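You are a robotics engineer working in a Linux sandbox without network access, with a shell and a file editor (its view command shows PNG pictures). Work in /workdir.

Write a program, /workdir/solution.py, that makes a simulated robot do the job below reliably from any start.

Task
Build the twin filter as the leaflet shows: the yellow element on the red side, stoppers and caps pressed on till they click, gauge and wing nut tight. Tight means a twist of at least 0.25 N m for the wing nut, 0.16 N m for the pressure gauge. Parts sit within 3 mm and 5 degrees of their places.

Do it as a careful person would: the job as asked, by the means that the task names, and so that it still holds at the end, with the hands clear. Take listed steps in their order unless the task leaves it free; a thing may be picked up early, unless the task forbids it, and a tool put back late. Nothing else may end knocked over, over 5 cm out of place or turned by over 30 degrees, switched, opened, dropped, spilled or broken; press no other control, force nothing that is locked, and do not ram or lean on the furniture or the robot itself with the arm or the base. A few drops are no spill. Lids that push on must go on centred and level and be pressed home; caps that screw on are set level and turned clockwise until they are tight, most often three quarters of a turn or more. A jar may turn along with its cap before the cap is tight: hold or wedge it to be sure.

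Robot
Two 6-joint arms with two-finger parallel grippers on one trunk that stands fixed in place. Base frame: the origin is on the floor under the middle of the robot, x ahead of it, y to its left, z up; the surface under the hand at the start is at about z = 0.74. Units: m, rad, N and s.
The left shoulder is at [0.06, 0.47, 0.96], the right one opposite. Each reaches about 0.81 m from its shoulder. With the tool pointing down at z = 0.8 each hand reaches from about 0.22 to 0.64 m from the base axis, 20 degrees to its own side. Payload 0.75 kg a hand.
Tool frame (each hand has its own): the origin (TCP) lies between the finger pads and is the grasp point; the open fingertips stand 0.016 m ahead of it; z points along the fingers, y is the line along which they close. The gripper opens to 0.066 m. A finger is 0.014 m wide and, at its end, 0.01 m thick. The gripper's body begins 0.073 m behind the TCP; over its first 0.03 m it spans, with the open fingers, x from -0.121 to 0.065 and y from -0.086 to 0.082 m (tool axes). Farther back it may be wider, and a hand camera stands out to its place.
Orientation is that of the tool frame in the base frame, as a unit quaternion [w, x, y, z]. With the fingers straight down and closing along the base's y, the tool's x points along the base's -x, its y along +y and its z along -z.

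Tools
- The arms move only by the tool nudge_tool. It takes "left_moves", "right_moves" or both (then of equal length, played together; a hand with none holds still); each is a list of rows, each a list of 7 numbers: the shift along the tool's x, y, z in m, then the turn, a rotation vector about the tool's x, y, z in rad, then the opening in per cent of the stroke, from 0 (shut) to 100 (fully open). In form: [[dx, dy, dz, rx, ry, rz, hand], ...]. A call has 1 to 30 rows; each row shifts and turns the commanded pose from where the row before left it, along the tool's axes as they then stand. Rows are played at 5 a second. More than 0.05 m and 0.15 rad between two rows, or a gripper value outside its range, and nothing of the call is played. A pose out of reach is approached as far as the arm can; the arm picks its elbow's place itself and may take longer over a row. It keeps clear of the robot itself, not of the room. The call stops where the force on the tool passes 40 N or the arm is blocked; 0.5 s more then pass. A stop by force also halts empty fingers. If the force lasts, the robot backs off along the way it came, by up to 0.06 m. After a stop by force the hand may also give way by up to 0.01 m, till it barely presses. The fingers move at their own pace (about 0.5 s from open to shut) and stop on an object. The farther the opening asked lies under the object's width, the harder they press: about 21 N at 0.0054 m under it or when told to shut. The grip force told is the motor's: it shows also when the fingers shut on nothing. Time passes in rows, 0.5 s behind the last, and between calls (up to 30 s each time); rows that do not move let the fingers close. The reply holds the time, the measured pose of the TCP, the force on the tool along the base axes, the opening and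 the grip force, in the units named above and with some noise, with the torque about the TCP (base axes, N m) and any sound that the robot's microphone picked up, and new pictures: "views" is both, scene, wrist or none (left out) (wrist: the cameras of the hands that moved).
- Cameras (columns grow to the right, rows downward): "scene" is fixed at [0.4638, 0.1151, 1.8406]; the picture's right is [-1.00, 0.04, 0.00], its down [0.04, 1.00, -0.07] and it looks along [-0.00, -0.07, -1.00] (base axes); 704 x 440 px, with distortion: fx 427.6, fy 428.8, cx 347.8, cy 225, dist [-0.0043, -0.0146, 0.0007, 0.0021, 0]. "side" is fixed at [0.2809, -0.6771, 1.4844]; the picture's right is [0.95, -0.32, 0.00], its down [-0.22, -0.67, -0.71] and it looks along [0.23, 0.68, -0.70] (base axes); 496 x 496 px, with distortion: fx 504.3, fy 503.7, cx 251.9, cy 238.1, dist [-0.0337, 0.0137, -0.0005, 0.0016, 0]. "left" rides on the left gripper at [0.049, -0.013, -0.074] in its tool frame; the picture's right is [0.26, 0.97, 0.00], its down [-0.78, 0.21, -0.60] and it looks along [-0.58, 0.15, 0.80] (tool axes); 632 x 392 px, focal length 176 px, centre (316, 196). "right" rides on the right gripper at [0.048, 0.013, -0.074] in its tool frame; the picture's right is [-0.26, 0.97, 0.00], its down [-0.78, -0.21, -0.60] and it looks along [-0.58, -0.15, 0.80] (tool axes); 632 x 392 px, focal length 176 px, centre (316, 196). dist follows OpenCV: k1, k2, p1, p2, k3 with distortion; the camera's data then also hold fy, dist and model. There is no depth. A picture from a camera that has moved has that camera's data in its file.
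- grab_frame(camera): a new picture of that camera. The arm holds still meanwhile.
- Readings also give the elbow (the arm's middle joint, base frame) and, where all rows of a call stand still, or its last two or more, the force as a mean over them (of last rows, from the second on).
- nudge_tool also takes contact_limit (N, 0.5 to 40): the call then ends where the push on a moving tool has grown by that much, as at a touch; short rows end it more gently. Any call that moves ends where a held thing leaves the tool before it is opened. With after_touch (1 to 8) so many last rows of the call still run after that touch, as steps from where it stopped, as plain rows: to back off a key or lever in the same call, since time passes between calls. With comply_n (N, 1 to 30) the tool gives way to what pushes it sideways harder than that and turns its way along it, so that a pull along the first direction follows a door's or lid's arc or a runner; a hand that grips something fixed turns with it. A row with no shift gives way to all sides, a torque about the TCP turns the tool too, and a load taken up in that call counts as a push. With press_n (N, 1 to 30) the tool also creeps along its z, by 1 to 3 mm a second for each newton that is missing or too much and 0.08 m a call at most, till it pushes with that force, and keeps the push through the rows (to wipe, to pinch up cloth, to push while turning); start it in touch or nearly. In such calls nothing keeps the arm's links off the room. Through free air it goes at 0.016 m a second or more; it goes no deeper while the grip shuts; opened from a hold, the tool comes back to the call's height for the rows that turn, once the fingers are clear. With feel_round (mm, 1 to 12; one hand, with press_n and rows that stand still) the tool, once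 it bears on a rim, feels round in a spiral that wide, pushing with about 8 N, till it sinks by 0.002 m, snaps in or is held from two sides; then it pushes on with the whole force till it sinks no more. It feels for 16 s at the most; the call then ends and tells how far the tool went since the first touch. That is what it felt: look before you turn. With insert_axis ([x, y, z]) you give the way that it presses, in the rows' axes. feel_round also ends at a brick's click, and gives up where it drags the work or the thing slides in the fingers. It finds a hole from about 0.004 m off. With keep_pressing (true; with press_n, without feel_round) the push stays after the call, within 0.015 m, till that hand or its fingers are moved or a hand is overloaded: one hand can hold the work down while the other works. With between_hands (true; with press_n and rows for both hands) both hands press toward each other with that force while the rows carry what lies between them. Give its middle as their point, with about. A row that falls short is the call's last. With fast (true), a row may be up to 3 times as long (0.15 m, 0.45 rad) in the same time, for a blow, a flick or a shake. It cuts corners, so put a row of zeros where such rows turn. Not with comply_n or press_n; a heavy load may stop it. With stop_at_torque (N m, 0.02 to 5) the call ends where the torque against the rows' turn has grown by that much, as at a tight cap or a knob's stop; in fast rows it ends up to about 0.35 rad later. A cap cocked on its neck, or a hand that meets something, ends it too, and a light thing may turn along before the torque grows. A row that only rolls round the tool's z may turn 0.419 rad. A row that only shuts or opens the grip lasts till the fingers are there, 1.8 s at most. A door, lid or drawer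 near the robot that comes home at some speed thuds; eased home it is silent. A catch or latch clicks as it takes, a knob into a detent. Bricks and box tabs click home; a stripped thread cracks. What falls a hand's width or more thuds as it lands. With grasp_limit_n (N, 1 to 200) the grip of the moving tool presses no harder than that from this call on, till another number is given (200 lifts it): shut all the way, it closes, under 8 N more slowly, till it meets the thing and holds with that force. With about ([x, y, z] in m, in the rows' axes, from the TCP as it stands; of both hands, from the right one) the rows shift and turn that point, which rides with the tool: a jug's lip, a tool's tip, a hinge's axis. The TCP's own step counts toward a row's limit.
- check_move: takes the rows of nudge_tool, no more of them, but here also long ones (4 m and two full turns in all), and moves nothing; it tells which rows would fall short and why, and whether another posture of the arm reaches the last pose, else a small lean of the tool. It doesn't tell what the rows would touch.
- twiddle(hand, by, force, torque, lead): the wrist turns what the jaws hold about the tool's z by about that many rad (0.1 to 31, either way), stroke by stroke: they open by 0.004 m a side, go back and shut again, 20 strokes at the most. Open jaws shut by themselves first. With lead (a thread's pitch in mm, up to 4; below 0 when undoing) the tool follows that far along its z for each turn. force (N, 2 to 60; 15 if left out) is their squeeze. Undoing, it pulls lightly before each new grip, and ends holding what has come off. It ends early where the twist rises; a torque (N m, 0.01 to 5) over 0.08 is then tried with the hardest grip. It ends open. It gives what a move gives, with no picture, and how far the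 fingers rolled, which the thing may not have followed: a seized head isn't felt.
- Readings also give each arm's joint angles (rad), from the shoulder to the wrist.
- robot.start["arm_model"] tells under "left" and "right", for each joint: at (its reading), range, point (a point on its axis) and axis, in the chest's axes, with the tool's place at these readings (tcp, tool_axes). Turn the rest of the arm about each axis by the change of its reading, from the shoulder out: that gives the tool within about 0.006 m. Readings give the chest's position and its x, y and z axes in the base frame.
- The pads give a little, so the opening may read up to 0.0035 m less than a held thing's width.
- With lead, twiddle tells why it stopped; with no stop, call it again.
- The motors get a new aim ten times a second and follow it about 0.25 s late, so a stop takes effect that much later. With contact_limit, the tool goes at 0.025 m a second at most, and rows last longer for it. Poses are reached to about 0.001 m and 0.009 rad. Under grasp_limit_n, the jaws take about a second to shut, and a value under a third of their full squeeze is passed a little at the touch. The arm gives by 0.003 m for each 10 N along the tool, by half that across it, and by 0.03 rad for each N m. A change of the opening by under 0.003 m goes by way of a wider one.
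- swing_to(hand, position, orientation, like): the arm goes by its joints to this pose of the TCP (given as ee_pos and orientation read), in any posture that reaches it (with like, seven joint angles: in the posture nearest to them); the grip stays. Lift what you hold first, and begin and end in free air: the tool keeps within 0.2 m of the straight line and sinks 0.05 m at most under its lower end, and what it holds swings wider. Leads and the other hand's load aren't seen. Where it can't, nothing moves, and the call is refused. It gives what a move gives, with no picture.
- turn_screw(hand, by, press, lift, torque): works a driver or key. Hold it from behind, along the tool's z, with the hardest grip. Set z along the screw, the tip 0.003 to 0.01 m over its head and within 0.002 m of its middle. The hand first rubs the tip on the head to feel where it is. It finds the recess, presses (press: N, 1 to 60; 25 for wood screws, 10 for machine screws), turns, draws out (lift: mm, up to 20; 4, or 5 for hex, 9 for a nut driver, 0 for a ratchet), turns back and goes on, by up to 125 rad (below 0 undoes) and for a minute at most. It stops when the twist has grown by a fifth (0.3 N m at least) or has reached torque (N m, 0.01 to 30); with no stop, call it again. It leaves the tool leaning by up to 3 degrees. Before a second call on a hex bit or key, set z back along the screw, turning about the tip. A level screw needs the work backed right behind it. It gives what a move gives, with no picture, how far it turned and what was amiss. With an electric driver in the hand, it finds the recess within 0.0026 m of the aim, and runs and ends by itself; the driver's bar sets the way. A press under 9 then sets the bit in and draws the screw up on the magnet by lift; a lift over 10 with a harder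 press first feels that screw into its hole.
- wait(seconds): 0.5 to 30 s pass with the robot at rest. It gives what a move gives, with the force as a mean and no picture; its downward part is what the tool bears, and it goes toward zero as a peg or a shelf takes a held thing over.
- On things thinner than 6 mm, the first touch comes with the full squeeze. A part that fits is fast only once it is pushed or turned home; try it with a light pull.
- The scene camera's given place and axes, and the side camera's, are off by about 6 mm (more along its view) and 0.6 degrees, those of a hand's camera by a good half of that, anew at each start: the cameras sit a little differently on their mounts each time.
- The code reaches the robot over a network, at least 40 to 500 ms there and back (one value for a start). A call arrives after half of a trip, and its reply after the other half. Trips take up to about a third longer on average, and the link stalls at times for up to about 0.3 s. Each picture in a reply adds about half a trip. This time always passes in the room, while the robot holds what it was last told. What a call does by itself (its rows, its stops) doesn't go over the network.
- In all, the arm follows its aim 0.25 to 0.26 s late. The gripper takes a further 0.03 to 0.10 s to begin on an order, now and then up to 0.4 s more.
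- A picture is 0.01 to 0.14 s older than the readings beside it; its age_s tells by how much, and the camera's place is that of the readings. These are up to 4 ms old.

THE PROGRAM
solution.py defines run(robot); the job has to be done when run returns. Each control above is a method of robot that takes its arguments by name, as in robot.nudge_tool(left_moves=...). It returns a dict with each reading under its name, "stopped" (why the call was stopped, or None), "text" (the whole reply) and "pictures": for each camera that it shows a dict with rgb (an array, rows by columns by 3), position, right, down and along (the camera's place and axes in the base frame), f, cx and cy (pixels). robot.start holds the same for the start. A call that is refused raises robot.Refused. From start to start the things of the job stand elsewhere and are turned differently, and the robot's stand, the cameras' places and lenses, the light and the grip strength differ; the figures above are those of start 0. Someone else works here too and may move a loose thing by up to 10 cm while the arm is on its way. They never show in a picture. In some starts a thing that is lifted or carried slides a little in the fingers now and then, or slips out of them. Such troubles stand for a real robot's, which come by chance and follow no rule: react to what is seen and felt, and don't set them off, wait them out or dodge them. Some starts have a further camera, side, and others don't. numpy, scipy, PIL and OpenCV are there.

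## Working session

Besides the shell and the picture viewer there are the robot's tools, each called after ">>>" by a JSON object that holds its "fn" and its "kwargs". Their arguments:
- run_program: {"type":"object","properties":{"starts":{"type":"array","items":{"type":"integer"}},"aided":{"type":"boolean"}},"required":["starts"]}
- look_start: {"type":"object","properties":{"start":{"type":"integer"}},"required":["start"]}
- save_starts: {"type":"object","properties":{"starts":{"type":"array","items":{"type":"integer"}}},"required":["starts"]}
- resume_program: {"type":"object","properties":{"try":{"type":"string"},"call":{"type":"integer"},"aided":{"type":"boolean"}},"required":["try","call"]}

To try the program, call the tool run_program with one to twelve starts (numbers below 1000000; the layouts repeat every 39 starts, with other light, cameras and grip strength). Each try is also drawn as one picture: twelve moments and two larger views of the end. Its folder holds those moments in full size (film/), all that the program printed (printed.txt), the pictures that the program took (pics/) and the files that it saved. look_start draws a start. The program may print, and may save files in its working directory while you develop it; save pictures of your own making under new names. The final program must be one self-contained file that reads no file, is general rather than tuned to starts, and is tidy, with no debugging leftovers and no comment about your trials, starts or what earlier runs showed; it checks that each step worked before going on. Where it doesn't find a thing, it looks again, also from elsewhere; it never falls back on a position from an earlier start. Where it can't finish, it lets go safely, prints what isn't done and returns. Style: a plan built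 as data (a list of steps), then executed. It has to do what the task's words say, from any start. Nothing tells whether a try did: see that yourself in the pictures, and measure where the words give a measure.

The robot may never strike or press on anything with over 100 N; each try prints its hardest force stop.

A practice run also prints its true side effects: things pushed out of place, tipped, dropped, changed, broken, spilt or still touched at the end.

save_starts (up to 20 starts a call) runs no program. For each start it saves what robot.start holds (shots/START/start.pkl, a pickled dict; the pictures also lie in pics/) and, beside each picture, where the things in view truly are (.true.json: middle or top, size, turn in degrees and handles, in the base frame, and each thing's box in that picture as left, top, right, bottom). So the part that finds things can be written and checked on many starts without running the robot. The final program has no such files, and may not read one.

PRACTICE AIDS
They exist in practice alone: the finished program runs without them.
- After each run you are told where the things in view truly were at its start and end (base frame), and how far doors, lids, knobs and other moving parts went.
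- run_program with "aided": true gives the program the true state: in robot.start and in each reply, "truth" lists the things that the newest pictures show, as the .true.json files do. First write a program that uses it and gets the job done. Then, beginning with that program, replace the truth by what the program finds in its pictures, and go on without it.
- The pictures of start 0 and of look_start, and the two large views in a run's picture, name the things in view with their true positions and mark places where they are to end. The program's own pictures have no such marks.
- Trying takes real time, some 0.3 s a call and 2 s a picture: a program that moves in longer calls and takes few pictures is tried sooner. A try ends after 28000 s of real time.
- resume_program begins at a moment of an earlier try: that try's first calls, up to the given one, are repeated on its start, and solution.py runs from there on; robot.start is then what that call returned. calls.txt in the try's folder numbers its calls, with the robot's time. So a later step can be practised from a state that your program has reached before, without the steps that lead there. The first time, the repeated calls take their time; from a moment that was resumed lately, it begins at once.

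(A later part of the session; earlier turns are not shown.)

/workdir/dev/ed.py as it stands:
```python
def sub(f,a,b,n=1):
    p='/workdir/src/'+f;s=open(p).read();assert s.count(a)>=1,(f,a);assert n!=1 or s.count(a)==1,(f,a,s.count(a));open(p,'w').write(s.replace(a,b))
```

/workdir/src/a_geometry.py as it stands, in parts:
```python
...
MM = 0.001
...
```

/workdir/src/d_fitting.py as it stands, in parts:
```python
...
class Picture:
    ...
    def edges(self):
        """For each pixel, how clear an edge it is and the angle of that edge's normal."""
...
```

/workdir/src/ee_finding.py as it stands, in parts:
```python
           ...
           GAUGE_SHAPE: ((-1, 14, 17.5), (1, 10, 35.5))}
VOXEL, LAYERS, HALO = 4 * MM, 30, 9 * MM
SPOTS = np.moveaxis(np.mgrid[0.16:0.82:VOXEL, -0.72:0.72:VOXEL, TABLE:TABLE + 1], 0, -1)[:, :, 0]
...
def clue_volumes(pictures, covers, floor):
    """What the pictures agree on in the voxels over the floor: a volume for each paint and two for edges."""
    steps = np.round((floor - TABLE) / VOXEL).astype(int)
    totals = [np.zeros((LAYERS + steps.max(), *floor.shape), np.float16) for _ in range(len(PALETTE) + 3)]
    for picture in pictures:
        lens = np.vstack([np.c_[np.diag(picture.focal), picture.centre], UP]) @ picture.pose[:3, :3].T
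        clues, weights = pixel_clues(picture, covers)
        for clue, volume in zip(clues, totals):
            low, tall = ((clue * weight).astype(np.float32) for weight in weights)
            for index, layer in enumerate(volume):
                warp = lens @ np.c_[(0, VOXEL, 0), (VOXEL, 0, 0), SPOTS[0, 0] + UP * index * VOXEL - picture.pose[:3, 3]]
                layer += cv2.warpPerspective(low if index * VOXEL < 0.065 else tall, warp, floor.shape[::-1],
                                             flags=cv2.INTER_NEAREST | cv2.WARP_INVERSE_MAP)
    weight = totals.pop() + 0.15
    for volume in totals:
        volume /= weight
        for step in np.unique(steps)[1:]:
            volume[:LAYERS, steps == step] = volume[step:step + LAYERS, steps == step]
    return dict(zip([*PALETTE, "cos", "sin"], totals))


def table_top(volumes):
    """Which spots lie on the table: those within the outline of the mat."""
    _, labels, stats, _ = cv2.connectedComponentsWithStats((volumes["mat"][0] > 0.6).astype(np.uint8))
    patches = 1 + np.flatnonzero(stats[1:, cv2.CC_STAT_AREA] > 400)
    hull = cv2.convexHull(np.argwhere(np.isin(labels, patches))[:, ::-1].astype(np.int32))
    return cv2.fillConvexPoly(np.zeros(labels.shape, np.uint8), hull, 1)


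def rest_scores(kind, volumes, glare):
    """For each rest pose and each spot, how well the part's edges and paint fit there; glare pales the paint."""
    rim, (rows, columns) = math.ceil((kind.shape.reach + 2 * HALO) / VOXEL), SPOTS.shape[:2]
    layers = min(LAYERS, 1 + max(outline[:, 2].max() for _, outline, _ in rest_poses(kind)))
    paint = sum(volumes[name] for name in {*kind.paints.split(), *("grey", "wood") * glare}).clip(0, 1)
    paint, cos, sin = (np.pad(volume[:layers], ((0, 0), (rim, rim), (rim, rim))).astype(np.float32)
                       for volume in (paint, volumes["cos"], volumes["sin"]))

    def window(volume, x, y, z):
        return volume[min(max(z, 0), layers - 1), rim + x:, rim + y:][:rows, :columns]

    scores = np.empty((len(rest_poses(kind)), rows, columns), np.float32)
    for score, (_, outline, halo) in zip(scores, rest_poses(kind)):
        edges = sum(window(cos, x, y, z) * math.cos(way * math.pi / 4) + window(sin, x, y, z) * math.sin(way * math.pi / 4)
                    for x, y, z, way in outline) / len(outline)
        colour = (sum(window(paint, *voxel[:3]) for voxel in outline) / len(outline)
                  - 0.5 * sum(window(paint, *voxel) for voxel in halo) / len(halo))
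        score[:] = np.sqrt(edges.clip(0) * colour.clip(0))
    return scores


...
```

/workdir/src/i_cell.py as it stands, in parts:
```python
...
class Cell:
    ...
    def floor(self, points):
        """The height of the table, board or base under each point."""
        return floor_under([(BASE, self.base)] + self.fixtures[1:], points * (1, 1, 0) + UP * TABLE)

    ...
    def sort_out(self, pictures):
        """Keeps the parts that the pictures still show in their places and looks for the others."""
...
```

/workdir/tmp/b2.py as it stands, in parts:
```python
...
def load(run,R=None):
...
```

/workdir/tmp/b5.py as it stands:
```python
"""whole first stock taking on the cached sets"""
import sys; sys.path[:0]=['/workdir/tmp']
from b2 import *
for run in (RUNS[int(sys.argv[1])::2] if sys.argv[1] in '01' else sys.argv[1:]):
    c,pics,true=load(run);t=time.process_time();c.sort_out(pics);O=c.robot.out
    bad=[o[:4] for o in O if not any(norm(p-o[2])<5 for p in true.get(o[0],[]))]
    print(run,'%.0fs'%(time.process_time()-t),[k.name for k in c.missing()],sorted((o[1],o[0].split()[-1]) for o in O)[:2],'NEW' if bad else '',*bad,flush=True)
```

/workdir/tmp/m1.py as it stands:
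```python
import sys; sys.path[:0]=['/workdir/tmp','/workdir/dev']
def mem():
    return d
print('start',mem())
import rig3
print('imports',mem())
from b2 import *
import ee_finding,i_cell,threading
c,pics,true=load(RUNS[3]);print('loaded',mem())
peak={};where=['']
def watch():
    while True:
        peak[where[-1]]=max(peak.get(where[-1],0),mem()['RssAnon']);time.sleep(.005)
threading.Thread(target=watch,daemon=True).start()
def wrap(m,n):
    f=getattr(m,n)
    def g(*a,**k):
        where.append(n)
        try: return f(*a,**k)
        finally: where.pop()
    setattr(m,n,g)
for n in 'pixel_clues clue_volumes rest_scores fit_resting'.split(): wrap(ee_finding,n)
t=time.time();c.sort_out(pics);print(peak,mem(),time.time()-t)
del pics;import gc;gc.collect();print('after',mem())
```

```bash
cd /workdir; cat > tmp/m2.py <<'E'
import sys; sys.path[:0]=['/workdir/tmp','/workdir/dev']
from b2 import *
import cProfile,pstats
c,pics,true=load('021_start72')
pr=cProfile.Profile();pr.enable();c.sort_out(pics);pr.disable()
pstats.Stats(pr).sort_stats('tottime').print_stats(10)
E
python tmp/m2.py | tail -18 | cut -c1-140
```

```text
         3463651 function calls (3461743 primitive calls) in 60.912 seconds

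   Ordered by: internal time
   List reduced from 375 to 10 due to restriction <10>

   ncalls  tottime  percall  cumtime  percall filename:lineno(function)
        2   14.429    7.214   26.207   13.103 /workdir/src/ee_finding.py:111(clue_volumes)
     5852    7.029    0.001    7.029    0.001 {warpPerspective}
    16387    5.751    0.000    8.560    0.001 /workdir/src/b_shapes.py:72(hides)
    12450    2.231    0.000    2.438    0.000 /workdir/src/ee_finding.py:153(<genexpr>)
     4780    2.116    0.000    6.225    0.001 {built-in method builtins.sum}
    22656    1.756    0.000    1.756    0.000 {method 'reduceat' of 'numpy.ufunc' objects}
    82532    1.570    0.000    1.570    0.000 {method 'reduce' of 'numpy.ufunc' objects}
    57963    1.327    0.000    1.383    0.000 /workdir/src/a_geometry.py:48(apply)
     1471    1.126    0.001    1.496    0.001 /workdir/src/b_shapes.py:97(distance)
```

```bash
cd /workdir/dev; python - <<'E'
from ed import sub
sub('ee_finding.py','VOXEL, LAYERS, HALO = 4 * MM, 30, 9 * MM','VOXEL, LAYERS, HALO, FULL = 4 * MM, 30, 9 * MM, 1000')
sub('ee_finding.py','*floor.shape), np.float16)','*floor.shape), np.int16)')
sub('ee_finding.py','''a volume for each paint and two for edges."""''','''a volume for each paint and two for edges.

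    To spare memory they hold whole numbers, FULL for 1.
    """''')
sub('ee_finding.py','((clue * weight).astype(np.float32) for weight in weights)','(np.round(clue * weight * FULL).astype(np.int16) for weight in weights)')
sub('ee_finding.py','''    weight = totals.pop() + 0.15
    for volume in totals:
        volume /= weight
''','''    weight = totals.pop() / np.float32(FULL) + 0.15
    for volume in totals:
        volume[:] = volume / weight
''')
sub('ee_finding.py','volumes["mat"][0] > 0.6)','volumes["mat"][0] > 0.6 * FULL)')
sub('ee_finding.py','* glare}).clip(0, 1)','* glare}).clip(0, FULL)')
sub('ee_finding.py','(rim, rim))).astype(np.float32)','(rim, rim))) / np.float32(FULL)')
E
cd ..; python tmp/m1.py | tail -2 & timeout 150 python tmp/b5.py 021_start72 021_start102 018_start42| cut -c1-150; wait
```

```text
{'': 206, 'clue_volumes': 207, 'pixel_clues': 209, 'rest_scores': 224, 'fit_resting': 206} {'VmHWM': 281, 'RssAnon': 204, 'RssFile': 57} 46.72177481651306
after {'VmHWM': 281, 'RssAnon': 204, 'RssFile': 57}
021_start72 37s [] [('0.84', 'nut'), ('0.85', 'tube')] 
021_start102 39s [] [('0.73', 'tube'), ('0.75', 'tube')] 
018_start42 40s [] [('0.76', 'nut'), ('0.78', 'tube')] 
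```

>>> {"fn": "run_program", "kwargs": {"starts": [239,240,242,243,246,247,249,250,212,213,214,215]}}

```text
start 239: the program ran to its end; ended at 2379 s after 1328 calls; force stops 0; side effects: none; picture: runs/027_start239/film.png
truly, at the start (base frame, m): filter base middle [0.43, -0.016, 0.832], turned -6.0 degrees; seal ring middle [0.279, 0.391, 0.748], turned 46.0 degrees; yellow filter element middle [0.49, 0.228, 0.777], turned 128.0 degrees; polished tube middle [0.586, 0.123, 0.797], turned 149.0 degrees; tube lid middle [0.513, -0.147, 0.755], turned 11.0 degrees; seal ring middle [0.382, 0.203, 0.748], turned 17.0 degrees; white filter element middle [0.254, 0.04, 0.777], turned 44.0 degrees; polished tube middle [0.472, -0.227, 0.797], turned -96.0 degrees; tube lid middle [0.631, -0.263, 0.755], turned -77.0 degrees; blue yoke middle [0.231, -0.307, 0.746], turned 88.0 degrees; green stopper middle [0.575, 0.306, 0.753], turned -126.0 degrees; red port cap middle [0.585, -0.14, 0.749], turned -51.0 degrees; green stopper middle [0.443, 0.377, 0.753], turned 31.0 degrees; blue port cap middle [0.642, -0.186, 0.749], turned -145.0 degrees; wing nut middle [0.372, -0.352, 0.753], turned -121.0 degrees; pressure gauge middle [0.361, -0.145, 0.766], turned 116.0 degrees
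truly, at the end (base frame, m): filter base middle [0.422, -0.027, 0.832], turned -8.0 degrees; seal ring middle [0.482, -0.017, 0.772], turned -156.0 degrees; polished tube middle [0.483, -0.017, 0.832], turned 156.0 degrees; tube lid middle [0.367, -0.002, 0.897], turned 29.0 degrees; seal ring middle [0.367, -0.001, 0.772], turned 6.0 degrees; white filter element middle [0.482, -0.017, 0.824], turned 142.0 degrees; polished tube middle [0.367, -0.001, 0.832], turned -73.0 degrees; tube lid middle [0.483, -0.017, 0.897], turned -54.0 degrees; blue yoke middle [0.425, -0.009, 0.908], turned -7.0 degrees; green stopper middle [0.482, -0.017, 0.865], turned 107.0 degrees; red port cap middle [0.336, -0.052, 0.782], turned -84.0 degrees; green stopper middle [0.368, -0.002, 0.865], turned -6.0 degrees; blue port cap middle [0.499, -0.074, 0.782], turned -103.0 degrees; wing nut middle [0.425, -0.009, 0.927], turned 125.0 degrees; pressure gauge middle [0.418, -0.063, 0.792], turned 65.0 degrees
Trying again: the right arm was stopped: stopped in row 7 (right hand): the held thing left the tool; the commanded pose is now the measured one.
The twin filter is built.

start 240: the program ran to its end; ended at 3447 s after 1554 calls; force stops 0; side effects: none; picture: runs/027_start240/film.png
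truly, at the start (base frame, m): filter base middle [0.403, 0.019, 0.832], turned -83.0 degrees; seal ring middle [0.447, 0.374, 0.742], turned -47.0 degrees; yellow filter element middle [0.598, 0.162, 0.777], turned 96.0 degrees; polished tube middle [0.553, 0.087, 0.797], turned -160.0 degrees; tube lid middle [0.608, -0.18, 0.755], turned 81.0 degrees; seal ring middle [0.326, 0.391, 0.742], turned -28.0 degrees; white filter element middle [0.613, 0.24, 0.777], turned -119.0 degrees; polished tube middle [0.585, -0.087, 0.797], turned -106.0 degrees; tube lid middle [0.532, -0.233, 0.755], turned -97.0 degrees; blue yoke middle [0.625, -0.332, 0.746], turned -26.0 degrees; green stopper middle [0.461, 0.233, 0.753], turned 96.0 degrees; red port cap middle [0.519, -0.095, 0.749], turned -65.0 degrees; green stopper middle [0.273, -0.083, 0.753], turned 166.0 degrees; blue port cap middle [0.532, -0.167, 0.749], turned -122.0 degrees; wing nut middle [0.393, -0.249, 0.762], turned -115.0 degrees; pressure gauge middle [0.328, -0.39, 0.757], turned 72.0 degrees
truly, at the end (base frame, m): filter base middle [0.399, 0.012, 0.832], turned -82.0 degrees; seal ring middle [0.409, 0.072, 0.772], turned 5.0 degrees; yellow filter element middle [0.409, 0.071, 0.824], turned 89.0 degrees; polished tube middle [0.408, 0.072, 0.832], turned 180.0 degrees; tube lid middle [0.425, -0.043, 0.897], turned 105.0 degrees; seal ring middle [0.424, -0.043, 0.772], turned 34.0 degrees; white filter element middle [0.425, -0.044, 0.824], turned -51.0 degrees; polished tube middle [0.425, -0.043, 0.832], turned -85.0 degrees; tube lid middle [0.408, 0.072, 0.897], turned -119.0 degrees; blue yoke middle [0.416, 0.013, 0.908], turned 98.0 degrees; green stopper middle [0.409, 0.071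, 0.865], turned 82.0 degrees; red port cap middle [0.351, 0.088, 0.782], turned -64.0 degrees; green stopper middle [0.425, -0.044, 0.865], turned -154.0 degrees; blue port cap middle [0.375, -0.075, 0.782], turned -114.0 degrees; wing nut middle [0.416, 0.014, 0.927], turned 142.0 degrees; pressure gauge middle [0.363, 0.007, 0.792], turned 12.0 degrees
Trying again: the pressure gauge is not where it was.
Trying again: the left arm cannot reach that far.
Standing back: the left arm was stopped: stopped in row 21 (left hand): the held thing left the tool; the commanded pose is now the measured one.
Trying again: no seal ring is in sight.
Trying again: the left arm cannot reach that far.
Trying again: the seal ring cannot be fitted as it is held.
Trying again: the seal ring cannot be fitted as it is held.
The twin filter is built.

start 242: the program ran to its end; ended at 2115 s after 1112 calls; force stops 0; side effects: none; picture: runs/027_start242/film.png
truly, at the start (base frame, m): filter base middle [0.375, -0.032, 0.832], turned -93.0 degrees; seal ring middle [0.497, 0.234, 0.742], turned 10.0 degrees; yellow filter element middle [0.578, 0.162, 0.777], turned 105.0 degrees; polished tube middle [0.544, 0.008, 0.797], turned 17.0 degrees; tube lid middle [0.561, -0.25, 0.755], turned -107.0 degrees; seal ring middle [0.227, 0.101, 0.742], turned 44.0 degrees; white filter element middle [0.431, 0.142, 0.777], turned -177.0 degrees; polished tube middle [0.508, -0.151, 0.797], turned 71.0 degrees; tube lid middle [0.658, -0.337, 0.755], turned -74.0 degrees; blue yoke middle [0.24, -0.367, 0.746], turned -87.0 degrees; green stopper middle [0.3, 0.313, 0.753], turned -60.0 degrees; red port cap middle [0.236, -0.163, 0.749], turned 29.0 degrees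; green stopper middle [0.514, 0.12, 0.753], turned -62.0 degrees; blue port cap middle [0.456, -0.345, 0.749], turned -101.0 degrees; wing nut middle [0.565, -0.455, 0.753], turned 146.0 degrees; pressure gauge middle [0.522, -0.341, 0.757], turned 76.0 degrees
truly, at the end (base frame, m): filter base middle [0.376, -0.026, 0.832], turned -93.0 degrees; seal ring middle [0.391, -0.085, 0.772], turned -159.0 degrees; yellow filter element middle [0.398, 0.031, 0.824], turned 87.0 degrees; polished tube middle [0.391, -0.084, 0.832], turned 73.0 degrees; tube lid middle [0.398, 0.031, 0.897], turned -111.0 degrees; seal ring middle [0.398, 0.031, 0.772], turned 174.0 degrees; white filter element middle [0.391, -0.085, 0.824], turned -61.0 degrees; polished tube middle [0.398, 0.031, 0.832], turned 98.0 degrees; tube lid middle [0.392, -0.084, 0.897], turned -32.0 degrees; blue yoke middle [0.396, -0.026, 0.908], turned -93.0 degrees; green stopper middle [0.398, 0.031, 0.865], turned -98.0 degrees; red port cap middle [0.345, 0.058, 0.782], turned -64.0 degrees; green stopper middle [0.391, -0.085, 0.865], turned -81.0 degrees; blue port cap middle [0.336, -0.106, 0.782], turned -36.0 degrees; wing nut middle [0.394, -0.027, 0.927], turned -173.0 degrees; pressure gauge middle [0.341, -0.024, 0.792], turned -2.0 degrees
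The twin filter is built.

start 243: the program ran to its end; ended at 2691 s after 1178 calls; force stops 0; side effects: none; picture: runs/027_start243/film.png
truly, at the start (base frame, m): filter base middle [0.383, -0.133, 0.832], turned -90.0 degrees; seal ring middle [0.28, 0.126, 0.748], turned -154.0 degrees; yellow filter element middle [0.594, -0.017, 0.777], turned -87.0 degrees; polished tube middle [0.524, -0.016, 0.797], turned -125.0 degrees; tube lid middle [0.533, -0.493, 0.755], turned 21.0 degrees; seal ring middle [0.245, 0.223, 0.742], turned 18.0 degrees; white filter element middle [0.261, -0.042, 0.777], turned 39.0 degrees; polished tube middle [0.566, -0.158, 0.797], turned -109.0 degrees; tube lid middle [0.678, -0.424, 0.755], turned 1.0 degrees; blue yoke middle [0.545, -0.355, 0.757], turned 104.0 degrees; green stopper middle [0.224, -0.145, 0.753], turned -180.0 degrees; red port cap middle [0.544, -0.297, 0.749], turned -63.0 degrees; green stopper middle [0.524, 0.167, 0.753], turned -129.0 degrees; blue port cap middle [0.297, -0.543, 0.749], turned 157.0 degrees; wing nut middle [0.22, -0.36, 0.753], turned -101.0 degrees; pressure gauge middle [0.494, -0.19, 0.757], turned 93.0 degrees
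truly, at the end (base frame, m): filter base middle [0.382, -0.134, 0.832], turned -91.0 degrees; seal ring middle [0.401, -0.075, 0.772], turned -63.0 degrees; yellow filter element middle [0.4, -0.076, 0.824], turned -162.0 degrees; polished tube middle [0.401, -0.075, 0.832], turned -80.0 degrees; tube lid middle [0.401, -0.075, 0.897], turned 81.0 degrees; seal ring middle [0.399, -0.192, 0.772], turned 116.0 degrees; white filter element middle [0.399, -0.192, 0.824], turned 100.0 degrees; polished tube middle [0.4, -0.192, 0.832], turned -94.0 degrees; tube lid middle [0.4, -0.192, 0.897], turned 31.0 degrees; blue yoke middle [0.401, -0.133, 0.908], turned -91.0 degrees; green stopper middle [0.4, -0.076, 0.865], turned 46.0 degrees; red port cap middle [0.347, -0.051, 0.782], turned -47.0 degrees; green stopper middle [0.399, -0.192, 0.865], turned -68.0 degrees; blue port cap middle [0.345, -0.215, 0.782], turned -80.0 degrees; wing nut middle [0.4, -0.134, 0.927], turned -77.0 degrees; pressure gauge middle [0.346, -0.133, 0.792], turned 32.0 degrees
Trying again: the blue port cap does not go on.
Trying again: the seal ring is not where it was.
The twin filter is built.

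start 246: the program ran to its end; ended at 2615 s after 1433 calls; force stops 0; side effects: none; picture: runs/027_start246/film.png
truly, at the start (base frame, m): filter base middle [0.416, 0.094, 0.832], turned -88.0 degrees; seal ring middle [0.487, 0.312, 0.742], turned 90.0 degrees; yellow filter element middle [0.535, 0.429, 0.777], turned 19.0 degrees; polished tube middle [0.286, 0.049, 0.797], turned 130.0 degrees; tube lid middle [0.561, -0.169, 0.755], turned 156.0 degrees; seal ring middle [0.403, 0.482, 0.742], turned 31.0 degrees; white filter element middle [0.61, 0.209, 0.777], turned -151.0 degrees; polished tube middle [0.572, 0.299, 0.797], turned -8.0 degrees; tube lid middle [0.566, 0.028, 0.755], turned 43.0 degrees; blue yoke middle [0.33, -0.083, 0.755], turned -165.0 degrees; green stopper middle [0.325, 0.473, 0.753], turned -59.0 degrees; red port cap middle [0.557, 0.209, 0.749], turned -107.0 degrees; green stopper middle [0.27, 0.363, 0.754], turned -83.0 degrees; blue port cap middle [0.351, -0.34, 0.749], turned -173.0 degrees; wing nut middle [0.445, -0.302, 0.753], turned 49.0 degrees; pressure gauge middle [0.317, -0.182, 0.766], turned 148.0 degrees
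truly, at the end (base frame, m): filter base middle [0.41, 0.094, 0.832], turned -91.0 degrees; seal ring middle [0.429, 0.151, 0.772], turned 103.0 degrees; yellow filter element middle [0.429, 0.152, 0.824], turned -62.0 degrees; polished tube middle [0.43, 0.152, 0.832], turned 114.0 degrees; tube lid middle [0.426, 0.037, 0.897], turned -175.0 degrees; seal ring middle [0.426, 0.036, 0.772], turned -60.0 degrees; white filter element middle [0.427, 0.035, 0.824], turned 164.0 degrees; polished tube middle [0.426, 0.036, 0.832], turned -40.0 degrees; tube lid middle [0.43, 0.152, 0.897], turned -3.0 degrees; blue yoke middle [0.429, 0.095, 0.908], turned 89.0 degrees; green stopper middle [0.429, 0.152, 0.865], turned -107.0 degrees; red port cap middle [0.376, 0.177, 0.782], turned 67.0 degrees; green stopper middle [0.427, 0.035, 0.865], turned 120.0 degrees; blue port cap middle [0.372, 0.013, 0.782], turned -16.0 degrees; wing nut middle [0.428, 0.094, 0.927], turned -58.0 degrees; pressure gauge middle [0.374, 0.095, 0.792], turned -54.0 degrees
Trying again: the jaws did not close on the green stopper.
Trying again: the blue yoke cannot be fitted as it is held.
The twin filter is built.

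start 247: the program ran to its end; ended at 2777 s after 1185 calls; force stops 0; side effects: none; picture: runs/027_start247/film.png
truly, at the start (base frame, m): filter base middle [0.363, -0.03, 0.832], turned -93.0 degrees; seal ring middle [0.298, 0.317, 0.742], turned 2.0 degrees; yellow filter element middle [0.513, 0.197, 0.777], turned 128.0 degrees; polished tube middle [0.601, -0.09, 0.797], turned 65.0 degrees; tube lid middle [0.459, -0.305, 0.755], turned 9.0 degrees; seal ring middle [0.235, 0.007, 0.742], turned 18.0 degrees; white filter element middle [0.435, 0.332, 0.777], turned -38.0 degrees; polished tube middle [0.51, -0.102, 0.797], turned 77.0 degrees; tube lid middle [0.571, -0.216, 0.755], turned -85.0 degrees; blue yoke middle [0.328, -0.372, 0.755], turned 174.0 degrees; green stopper middle [0.39, 0.134, 0.762], turned -42.0 degrees; red port cap middle [0.433, -0.464, 0.749], turned 167.0 degrees; green stopper middle [0.478, 0.0, 0.753], turned -159.0 degrees; blue port cap middle [0.468, -0.236, 0.749], turned 168.0 degrees; wing nut middle [0.627, -0.376, 0.753], turned 97.0 degrees; pressure gauge middle [0.498, -0.39, 0.757], turned 135.0 degrees
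truly, at the end (base frame, m): filter base middle [0.361, -0.03, 0.832], turned -94.0 degrees; seal ring middle [0.382, 0.027, 0.772], turned -123.0 degrees; yellow filter element middle [0.382, 0.027, 0.824], turned 96.0 degrees; polished tube middle [0.376, -0.089, 0.832], turned 151.0 degrees; tube lid middle [0.383, 0.027, 0.897], turned -38.0 degrees; seal ring middle [0.375, -0.089, 0.772], turned -137.0 degrees; white filter element middle [0.375, -0.089, 0.824], turned -146.0 degrees; polished tube middle [0.382, 0.027, 0.832], turned 117.0 degrees; tube lid middle [0.376, -0.089, 0.897], turned -59.0 degrees; blue yoke middle [0.38, -0.03, 0.908], turned -93.0 degrees; green stopper middle [0.382, 0.027, 0.865], turned -32.0 degrees; red port cap middle [0.33, 0.054, 0.782], turned 118.0 degrees; green stopper middle [0.375, -0.089, 0.865], turned -72.0 degrees; blue port cap middle [0.32, -0.11, 0.782], turned -136.0 degrees; wing nut middle [0.378, -0.031, 0.927], turned 134.0 degrees; pressure gauge middle [0.325, -0.028, 0.792], turned -72.0 degrees
Trying again: the right arm was stopped: stopped in row 3 (right hand): the held thing left the tool; the commanded pose is now the measured one.
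The twin filter is built.

start 249: the program ran to its end; ended at 2542 s after 1289 calls; force stops 0; side effects: none; picture: runs/027_start249/film.png
truly, at the start (base frame, m): filter base middle [0.385, -0.037, 0.832], turned -89.0 degrees; seal ring middle [0.361, 0.234, 0.76], turned -89.0 degrees; yellow filter element middle [0.522, 0.199, 0.777], turned 114.0 degrees; polished tube middle [0.561, -0.003, 0.797], turned 163.0 degrees; tube lid middle [0.456, -0.262, 0.755], turned -91.0 degrees; seal ring middle [0.362, 0.144, 0.76], turned -89.0 degrees; white filter element middle [0.45, 0.18, 0.777], turned 51.0 degrees; polished tube middle [0.586, -0.097, 0.797], turned -83.0 degrees; tube lid middle [0.498, -0.438, 0.755], turned -139.0 degrees; blue yoke middle [0.491, -0.112, 0.746], turned -92.0 degrees; green stopper middle [0.553, 0.264, 0.753], turned -120.0 degrees; red port cap middle [0.604, -0.282, 0.749], turned -15.0 degrees; green stopper middle [0.322, 0.293, 0.753], turned 160.0 degrees; blue port cap middle [0.547, -0.272, 0.749], turned -101.0 degrees; wing nut middle [0.263, -0.17, 0.753], turned 36.0 degrees; pressure gauge middle [0.375, -0.369, 0.766], turned 39.0 degrees
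truly, at the end (base frame, m): filter base middle [0.382, -0.04, 0.832], turned -88.0 degrees; seal ring middle [0.402, -0.098, 0.772], turned 103.0 degrees; yellow filter element middle [0.398, 0.018, 0.824], turned 71.0 degrees; polished tube middle [0.401, -0.097, 0.832], turned -132.0 degrees; tube lid middle [0.401, -0.098, 0.897], turned 159.0 degrees; seal ring middle [0.398, 0.018, 0.772], turned -164.0 degrees; white filter element middle [0.402, -0.098, 0.824], turned 154.0 degrees; polished tube middle [0.399, 0.018, 0.832], turned -38.0 degrees; tube lid middle [0.398, 0.018, 0.897], turned -154.0 degrees; blue yoke middle [0.401, -0.041, 0.908], turned -88.0 degrees; red port cap middle [0.344, 0.041, 0.782], turned 45.0 degrees; green stopper middle [0.402, -0.098, 0.865], turned -79.0 degrees; blue port cap middle [0.348, -0.123, 0.782], turned -99.0 degrees; wing nut middle [0.4, -0.04, 0.927], turned -26.0 degrees; pressure gauge middle [0.346, -0.041, 0.792], turned 72.0 degrees
Trying again: the right arm was stopped: stopped in row 23 (right hand): the held thing left the tool; the commanded pose is now the measured one.
Trying again: the green stopper cannot be fitted as it is held.
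Trying again: the right arm was stopped: stopped in row 7 (right hand): the held thing left the tool; the commanded pose is now the measured one.
Trying again: the right arm was stopped: stopped in row 9 (right hand): the held thing left the tool; the commanded pose is now the measured one.
Trying again: the tube lid is not where it was.
The twin filter is built.

start 250: the program ran to its end; ended at 2264 s after 1099 calls; force stops 0; side effects: none; picture: runs/027_start250/film.png
truly, at the start (base frame, m): filter base middle [0.364, -0.034, 0.832], turned -101.0 degrees; seal ring middle [0.428, 0.311, 0.748], turned 100.0 degrees; yellow filter element middle [0.529, -0.11, 0.777], turned 93.0 degrees; polished tube middle [0.52, -0.04, 0.797], turned -43.0 degrees; tube lid middle [0.509, -0.31, 0.755], turned -136.0 degrees; seal ring middle [0.541, 0.138, 0.742], turned -158.0 degrees; white filter element middle [0.578, 0.317, 0.777], turned -59.0 degrees; polished tube middle [0.63, -0.366, 0.797], turned 90.0 degrees; tube lid middle [0.597, -0.267, 0.755], turned 166.0 degrees; blue yoke middle [0.554, -0.194, 0.746], turned 178.0 degrees; green stopper middle [0.301, 0.331, 0.753], turned 179.0 degrees; red port cap middle [0.615, -0.122, 0.749], turned 62.0 degrees; green stopper middle [0.6, 0.21, 0.753], turned 92.0 degrees; blue port cap middle [0.444, -0.445, 0.749], turned 178.0 degrees; wing nut middle [0.365, -0.458, 0.753], turned 148.0 degrees; pressure gauge middle [0.398, -0.316, 0.766], turned 116.0 degrees
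truly, at the end (base frame, m): filter base middle [0.36, -0.032, 0.832], turned -101.0 degrees; seal ring middle [0.389, 0.022, 0.772], turned -51.0 degrees; yellow filter element middle [0.388, 0.021, 0.824], turned 82.0 degrees; polished tube middle [0.366, -0.092, 0.832], turned -53.0 degrees; tube lid middle [0.389, 0.022, 0.897], turned -118.0 degrees; seal ring middle [0.366, -0.092, 0.772], turned -7.0 degrees; white filter element middle [0.366, -0.092, 0.824], turned 21.0 degrees; polished tube middle [0.389, 0.022, 0.832], turned 154.0 degrees; tube lid middle [0.367, -0.092, 0.897], turned -160.0 degrees; blue yoke middle [0.378, -0.035, 0.908], turned -101.0 degrees; green stopper middle [0.388, 0.021, 0.865], turned 155.0 degrees; red port cap middle [0.34, 0.055, 0.782], turned 23.0 degrees; green stopper middle [0.366, -0.092, 0.865], turned 67.0 degrees; blue port cap middle [0.308, -0.105, 0.782], turned -104.0 degrees; wing nut middle [0.377, -0.035, 0.927], turned 108.0 degrees; pressure gauge middle [0.324, -0.025, 0.792], turned -76.0 degrees
The twin filter is built.

start 212: the program ran to its end; ended at 2779 s after 1314 calls; force stops 0; side effects: none; picture: runs/027_start212/film.png
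truly, at the start (base frame, m): filter base middle [0.37, 0.05, 0.832], turned -90.0 degrees; seal ring middle [0.474, 0.434, 0.742], turned 64.0 degrees; yellow filter element middle [0.45, 0.213, 0.777], turned 51.0 degrees; polished tube middle [0.507, -0.012, 0.797], turned 88.0 degrees; tube lid middle [0.468, -0.174, 0.755], turned 34.0 degrees; seal ring middle [0.244, -0.024, 0.742], turned -48.0 degrees; white filter element middle [0.27, 0.443, 0.777], turned 130.0 degrees; polished tube middle [0.544, 0.228, 0.797], turned -76.0 degrees; tube lid middle [0.432, -0.377, 0.755], turned -112.0 degrees; blue yoke middle [0.465, -0.1, 0.746], turned -1.0 degrees; green stopper middle [0.397, 0.426, 0.753], turned -12.0 degrees; red port cap middle [0.57, -0.176, 0.749], turned 7.0 degrees; green stopper middle [0.392, 0.316, 0.753], turned 61.0 degrees; blue port cap middle [0.724, -0.18, 0.749], turned 139.0 degrees; wing nut middle [0.559, -0.287, 0.753], turned -178.0 degrees; pressure gauge middle [0.248, -0.333, 0.757], turned 133.0 degrees
truly, at the end (base frame, m): filter base middle [0.367, 0.043, 0.832], turned -88.0 degrees; seal ring middle [0.387, -0.014, 0.772], turned 77.0 degrees; yellow filter element middle [0.382, 0.102, 0.824], turned 23.0 degrees; polished tube middle [0.387, -0.013, 0.832], turned 90.0 degrees; tube lid middle [0.386, -0.014, 0.897], turned 65.0 degrees; seal ring middle [0.382, 0.102, 0.772], turned 74.0 degrees; white filter element middle [0.387, -0.014, 0.824], turned -12.0 degrees; polished tube middle [0.383, 0.102, 0.832], turned -119.0 degrees; tube lid middle [0.383, 0.102, 0.897], turned -172.0 degrees; blue yoke middle [0.385, 0.044, 0.908], turned 92.0 degrees; red port cap middle [0.328, 0.124, 0.782],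 turned -27.0 degrees; green stopper middle [0.382, 0.102, 0.865], turned 34.0 degrees; blue port cap middle [0.334, -0.04, 0.782], turned 112.0 degrees; wing nut middle [0.385, 0.044, 0.927], turned 150.0 degrees; pressure gauge middle [0.331, 0.042, 0.792], turned -38.0 degrees
Trying again: the right arm was stopped: stopped in row 6 (right hand): the held thing left the tool; the commanded pose is now the measured one.
Trying again: the pressure gauge is not where it was.
Trying again: the left arm was stopped: stopped in row 16 (left hand): the held thing left the tool; the commanded pose is now the measured one.
The twin filter is built.

start 213: the program ran to its end; ended at 2609 s after 1199 calls; force stops 13, the hardest at 47 N; side effects: none; picture: runs/027_start213/film.png
truly, at the start (base frame, m): filter base middle [0.372, -0.011, 0.832], turned -37.0 degrees; seal ring middle [0.359, 0.203, 0.756], turned -124.0 degrees; yellow filter element middle [0.515, 0.202, 0.777], turned -27.0 degrees; polished tube middle [0.617, 0.165, 0.797], turned -10.0 degrees; tube lid middle [0.525, -0.211, 0.755], turned -21.0 degrees; seal ring middle [0.453, 0.387, 0.742], turned -69.0 degrees; white filter element middle [0.306, 0.356, 0.777], turned -93.0 degrees; polished tube middle [0.585, -0.022, 0.797], turned 87.0 degrees; tube lid middle [0.658, -0.225, 0.755], turned 116.0 degrees; blue yoke middle [0.425, -0.445, 0.746], turned 141.0 degrees; green stopper middle [0.5, 0.312, 0.753], turned 101.0 degrees; red port cap middle [0.626, -0.325, 0.749], turned -33.0 degrees; green stopper middle [0.56, 0.273, 0.753], turned 95.0 degrees; blue port cap middle [0.433, -0.411, 0.752], turned 169.0 degrees; wing nut middle [0.314, -0.368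, 0.762], turned 134.0 degrees; pressure gauge middle [0.298, -0.25, 0.766], turned 112.0 degrees
truly, at the end (base frame, m): filter base middle [0.366, -0.031, 0.832], turned -42.0 degrees; seal ring middle [0.359, 0.203, 0.756], turned -124.0 degrees; yellow filter element middle [0.515, 0.202, 0.777], turned -27.0 degrees; polished tube middle [0.617, 0.165, 0.797], turned -10.0 degrees; tube lid middle [0.528, -0.208, 0.755], turned -21.0 degrees; seal ring middle [0.453, 0.387, 0.742], turned -69.0 degrees; white filter element middle [0.306, 0.356, 0.777], turned -93.0 degrees; polished tube middle [0.585, -0.022, 0.797], turned 87.0 degrees; tube lid middle [0.658, -0.225, 0.755], turned 116.0 degrees; blue yoke middle [0.425, -0.445, 0.746], turned 141.0 degrees; green stopper middle [0.5, 0.312, 0.753], turned 101.0 degrees; red port cap middle [0.281, -0.002, 0.782], turned 19.0 degrees; green stopper middle [0.56, 0.273, 0.753], turned 95.0 degrees; blue port cap middle [0.627, -0.538, 0.752], turned 136.0 degrees; wing nut middle [0.314, -0.368, 0.762], turned 134.0 degrees; pressure gauge middle [0.342, -0.058, 0.792], turned 10.0 degrees
 its limit at 46 N (the readings are from after the stop); the commanded pose is now the measured one.
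Trying again: the right arm was stopped: stopped in row 2 (right hand): the force on the tool passed its limit at 47 N (the readings are from after the stop); the commanded pose is now the measured one.
Trying again: the right arm was stopped: stopped in row 3 (right hand): the force on the tool passed its limit at 44 N (the readings are from after the stop); the commanded pose is now the measured one.
Trying again: the right arm was stopped: stopped in row 3 (right hand): the force on the tool passed its limit at 45 N (the readings are from after the stop); the commanded pose is now the measured one.
Trying again: the right arm was stopped: stopped in row 3 (right hand): the force on the tool passed its limit at 44 N (the readings are from after the stop); the commanded pose is now the measured one.
Trying again: the right arm was stopped: stopped in row 3 (right hand): the force on the tool passed its limit at 44 N (the readings are from after the stop); the commanded pose is now the measured one.
Trying again: the right arm was stopped: stopped in row 3 (right hand): the force on the tool passed its limit at 45 N (the readings are from after the stop); the commanded pose is now the measured one.
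Trying again: the right arm was stopped: stopped in row 3 (right hand): the force on the tool passed its limit at 44 N (the readings are from after the stop); the commanded pose is now the measured one.
Trying again: the right arm was stopped: stopped in row 3 (right hand): the force on the tool passed its limit at 45 N (the readings are from after the stop); the commanded pose is now the measured one.
Trying again: the right arm was stopped: stopped in row 3 (right hand): the force on the tool passed its limit at 45 N (the readings are from after the stop); the commanded pose is now the measured one.
Not done: press the blue cap on the blue port.
Not done: lay a seal ring on the red side.
Not done: lay a seal ring on the blue side.
Not done: set the yellow element on the red side.
Not done: set the white element on the blue side.
Not done: press a stopper into the yellow element.
Not done: press a stopper into the white element.
Not done: set a tube on the red side.
Not done: set a tube on the blue side.
Not done: put a lid on the red side.
Not done: put a lid on the blue side.
Not done: lay the yoke over the rod and the lids.
Not done: screw on the wing nut.

start 214: the program ran to its end; ended at 2719 s after 1360 calls; force stops 0; side effects: none; picture: runs/027_start214/film.png
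truly, at the start (base frame, m): filter base middle [0.442, 0.02, 0.832], turned -94.0 degrees; seal ring middle [0.574, 0.172, 0.742], turned -155.0 degrees; yellow filter element middle [0.393, 0.419, 0.777], turned -81.0 degrees; polished tube middle [0.501, 0.348, 0.797], turned -94.0 degrees; tube lid middle [0.491, -0.223, 0.755], turned 37.0 degrees; seal ring middle [0.312, 0.389, 0.742], turned 176.0 degrees; white filter element middle [0.566, -0.06, 0.777], turned 28.0 degrees; polished tube middle [0.637, -0.052, 0.797], turned -84.0 degrees; tube lid middle [0.639, -0.126, 0.755], turned 83.0 degrees; blue yoke middle [0.329, -0.187, 0.757], turned 164.0 degrees; green stopper middle [0.275, -0.016, 0.753], turned 7.0 degrees; red port cap middle [0.559, -0.169, 0.749], turned 10.0 degrees; green stopper middle [0.369, 0.32, 0.762], turned 146.0 degrees; blue port cap middle [0.585, 0.03, 0.749], turned -177.0 degrees; wing nut middle [0.54, -0.314, 0.753], turned -122.0 degrees; pressure gauge middle [0.283, 0.082, 0.757], turned 127.0 degrees
truly, at the end (base frame, m): filter base middle [0.433, 0.015, 0.832], turned -97.0 degrees; seal ring middle [0.445, -0.044, 0.772], turned -164.0 degrees; yellow filter element middle [0.458, 0.07, 0.824], turned -148.0 degrees; polished tube middle [0.458, 0.071, 0.832], turned -131.0 degrees; tube lid middle [0.458, 0.071, 0.897], turned 0.0 degrees; seal ring middle [0.458, 0.071, 0.772], turned -86.0 degrees; white filter element middle [0.445, -0.045, 0.824], turned 6.0 degrees; polished tube middle [0.445, -0.044, 0.832], turned -14.0 degrees; tube lid middle [0.445, -0.044, 0.897], turned 91.0 degrees; blue yoke middle [0.452, 0.012, 0.908], turned 83.0 degrees; green stopper middle [0.445, -0.045,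 0.865], turned -14.0 degrees; red port cap middle [0.407, 0.101, 0.782], turned -27.0 degrees; green stopper middle [0.458, 0.07, 0.865], turned 112.0 degrees; blue port cap middle [0.388, -0.062, 0.782], turned -169.0 degrees; wing nut middle [0.451, 0.013, 0.927], turned -81.0 degrees; pressure gauge middle [0.398, 0.019, 0.792], turned 80.0 degrees
Trying again: the left arm was stopped: stopped in row 23 (left hand): the held thing left the tool; the commanded pose is now the measured one.
Trying again: the right arm cannot reach that far.
The twin filter is built.

start 215: the program ran to its end; ended at 2193 s after 1142 calls; force stops 0; side effects: none; picture: runs/027_start215/film.png
truly, at the start (base frame, m): filter base middle [0.354, 0.143, 0.832], turned 93.0 degrees; seal ring middle [0.511, 0.444, 0.742], turned 172.0 degrees; yellow filter element middle [0.502, 0.127, 0.777], turned 34.0 degrees; polished tube middle [0.494, -0.034, 0.797], turned -89.0 degrees; tube lid middle [0.598, 0.081, 0.755], turned 51.0 degrees; seal ring middle [0.472, 0.535, 0.742], turned 121.0 degrees; white filter element middle [0.52, 0.346, 0.777], turned -103.0 degrees; polished tube middle [0.568, -0.03, 0.797], turned -69.0 degrees; tube lid middle [0.449, -0.193, 0.755], turned 132.0 degrees; blue yoke middle [0.36, -0.139, 0.765], turned 77.0 degrees; green stopper middle [0.285, 0.535, 0.753], turned 170.0 degrees; red port cap middle [0.237, 0.021, 0.749], turned -167.0 degrees; green stopper middle [0.565, 0.286, 0.753], turned -47.0 degrees; blue port cap middle [0.216, -0.078, 0.749], turned 27.0 degrees; wing nut middle [0.286, -0.128, 0.762], turned 56.0 degrees; pressure gauge middle [0.287, -0.226, 0.757], turned -98.0 degrees
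truly, at the end (base frame, m): filter base middle [0.352, 0.142, 0.832], turned 92.0 degrees; seal ring middle [0.333, 0.199, 0.772], turned 145.0 degrees; yellow filter element middle [0.336, 0.083, 0.824], turned 114.0 degrees; polished tube middle [0.336, 0.084, 0.832], turned -87.0 degrees; tube lid middle [0.331, 0.2, 0.897], turned -52.0 degrees; seal ring middle [0.336, 0.084, 0.772], turned 47.0 degrees; white filter element middle [0.332, 0.199, 0.824], turned -73.0 degrees; polished tube middle [0.332, 0.199, 0.832], turned -157.0 degrees; tube lid middle [0.336, 0.084, 0.897], turned 89.0 degrees; blue yoke middle [0.334, 0.141, 0.908], turned -88.0 degrees; green stopper middle [0.332, 0.199, 0.865], turned 81.0 degrees; red port cap middle [0.391, 0.061, 0.782], turned -48.0 degrees; green stopper middle [0.336, 0.083, 0.865], turned -91.0 degrees; blue port cap middle [0.385, 0.225, 0.782], turned -4.0 degrees; wing nut middle [0.334, 0.141, 0.927], turned -47.0 degrees; pressure gauge middle [0.388, 0.143, 0.792], turned -171.0 degrees
Trying again: the yellow filter element is not where it was.
The twin filter is built.
```

```bash
cd /workdir; ls runs/027_start213 | head -30; cat runs/027_start213/printed.txt | tail -40; cmp solution.py tmp/built_027.py && echo same
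```

```text
calls.txt
film
film.png
pics
printed.txt
solution.py
Trying again: the red port cap is not where it was.
Trying again: the blue port cap lies in another way.
Trying again: the right arm was stopped: stopped in row 3 (right hand): the force on the tool passed its limit at 44 N (the readings are from after the stop); the commanded pose is now the measured one.
Trying again: the right arm was stopped: stopped in row 3 (right hand): the force on the tool passed its limit at 46 N (the readings are from after the stop); the commanded pose is now the measured one.
Trying again: the right arm was stopped: stopped in row 3 (right hand): the force on the tool passed its limit at 46 N (the readings are from after the stop); the commanded pose is now the measured one.
Trying again: the right arm was stopped: stopped in row 3 (right hand): the force on the tool passed its limit at 46 N (the readings are from after the stop); the commanded pose is now the measured one.
Trying again: the right arm was stopped: stopped in row 2 (right hand): the force on the tool passed its limit at 47 N (the readings are from after the stop); the commanded pose is now the measured one.
Trying again: the right arm was stopped: stopped in row 3 (right hand): the force on the tool passed its limit at 44 N (the readings are from after the stop); the commanded pose is now the measured one.
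Trying again: the right arm was stopped: stopped in row 3 (right hand): the force on the tool passed its limit at 45 N (the readings are from after the stop); the commanded pose is now the measured one.
Trying again: the right arm was stopped: stopped in row 3 (right hand): the force on the tool passed its limit at 44 N (the readings are from after the stop); the commanded pose is now the measured one.
Trying again: the right arm was stopped: stopped in row 3 (right hand): the force on the tool passed its limit at 44 N (the readings are from after the stop); the commanded pose is now the measured one.
Trying again: the right arm was stopped: stopped in row 3 (right hand): the force on the tool passed its limit at 45 N (the readings are from after the stop); the commanded pose is now the measured one.
Trying again: the right arm was stopped: stopped in row 3 (right hand): the force on the tool passed its limit at 44 N (the readings are from after the stop); the commanded pose is now the measured one.
Trying again: the right arm was stopped: stopped in row 3 (right hand): the force on the tool passed its limit at 45 N (the readings are from after the stop); the commanded pose is now the measured one.
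Trying again: the right arm was stopped: stopped in row 3 (right hand): the force on the tool passed its limit at 45 N (the readings are from after the stop); the commanded pose is now the measured one.
Not done: press the blue cap on the blue port.
Not done: lay a seal ring on the red side.
Not done: lay a seal ring on the blue side.
Not done: set the yellow element on the red side.
Not done: set the white element on the blue side.
Not done: press a stopper into the yellow element.
Not done: press a stopper into the white element.
Not done: set a tube on the red side.
Not done: set a tube on the blue side.
Not done: put a lid on the red side.
Not done: put a lid on the blue side.
Not done: lay the yoke over the rod and the lids.
Not done: screw on the wing nut.
same
```

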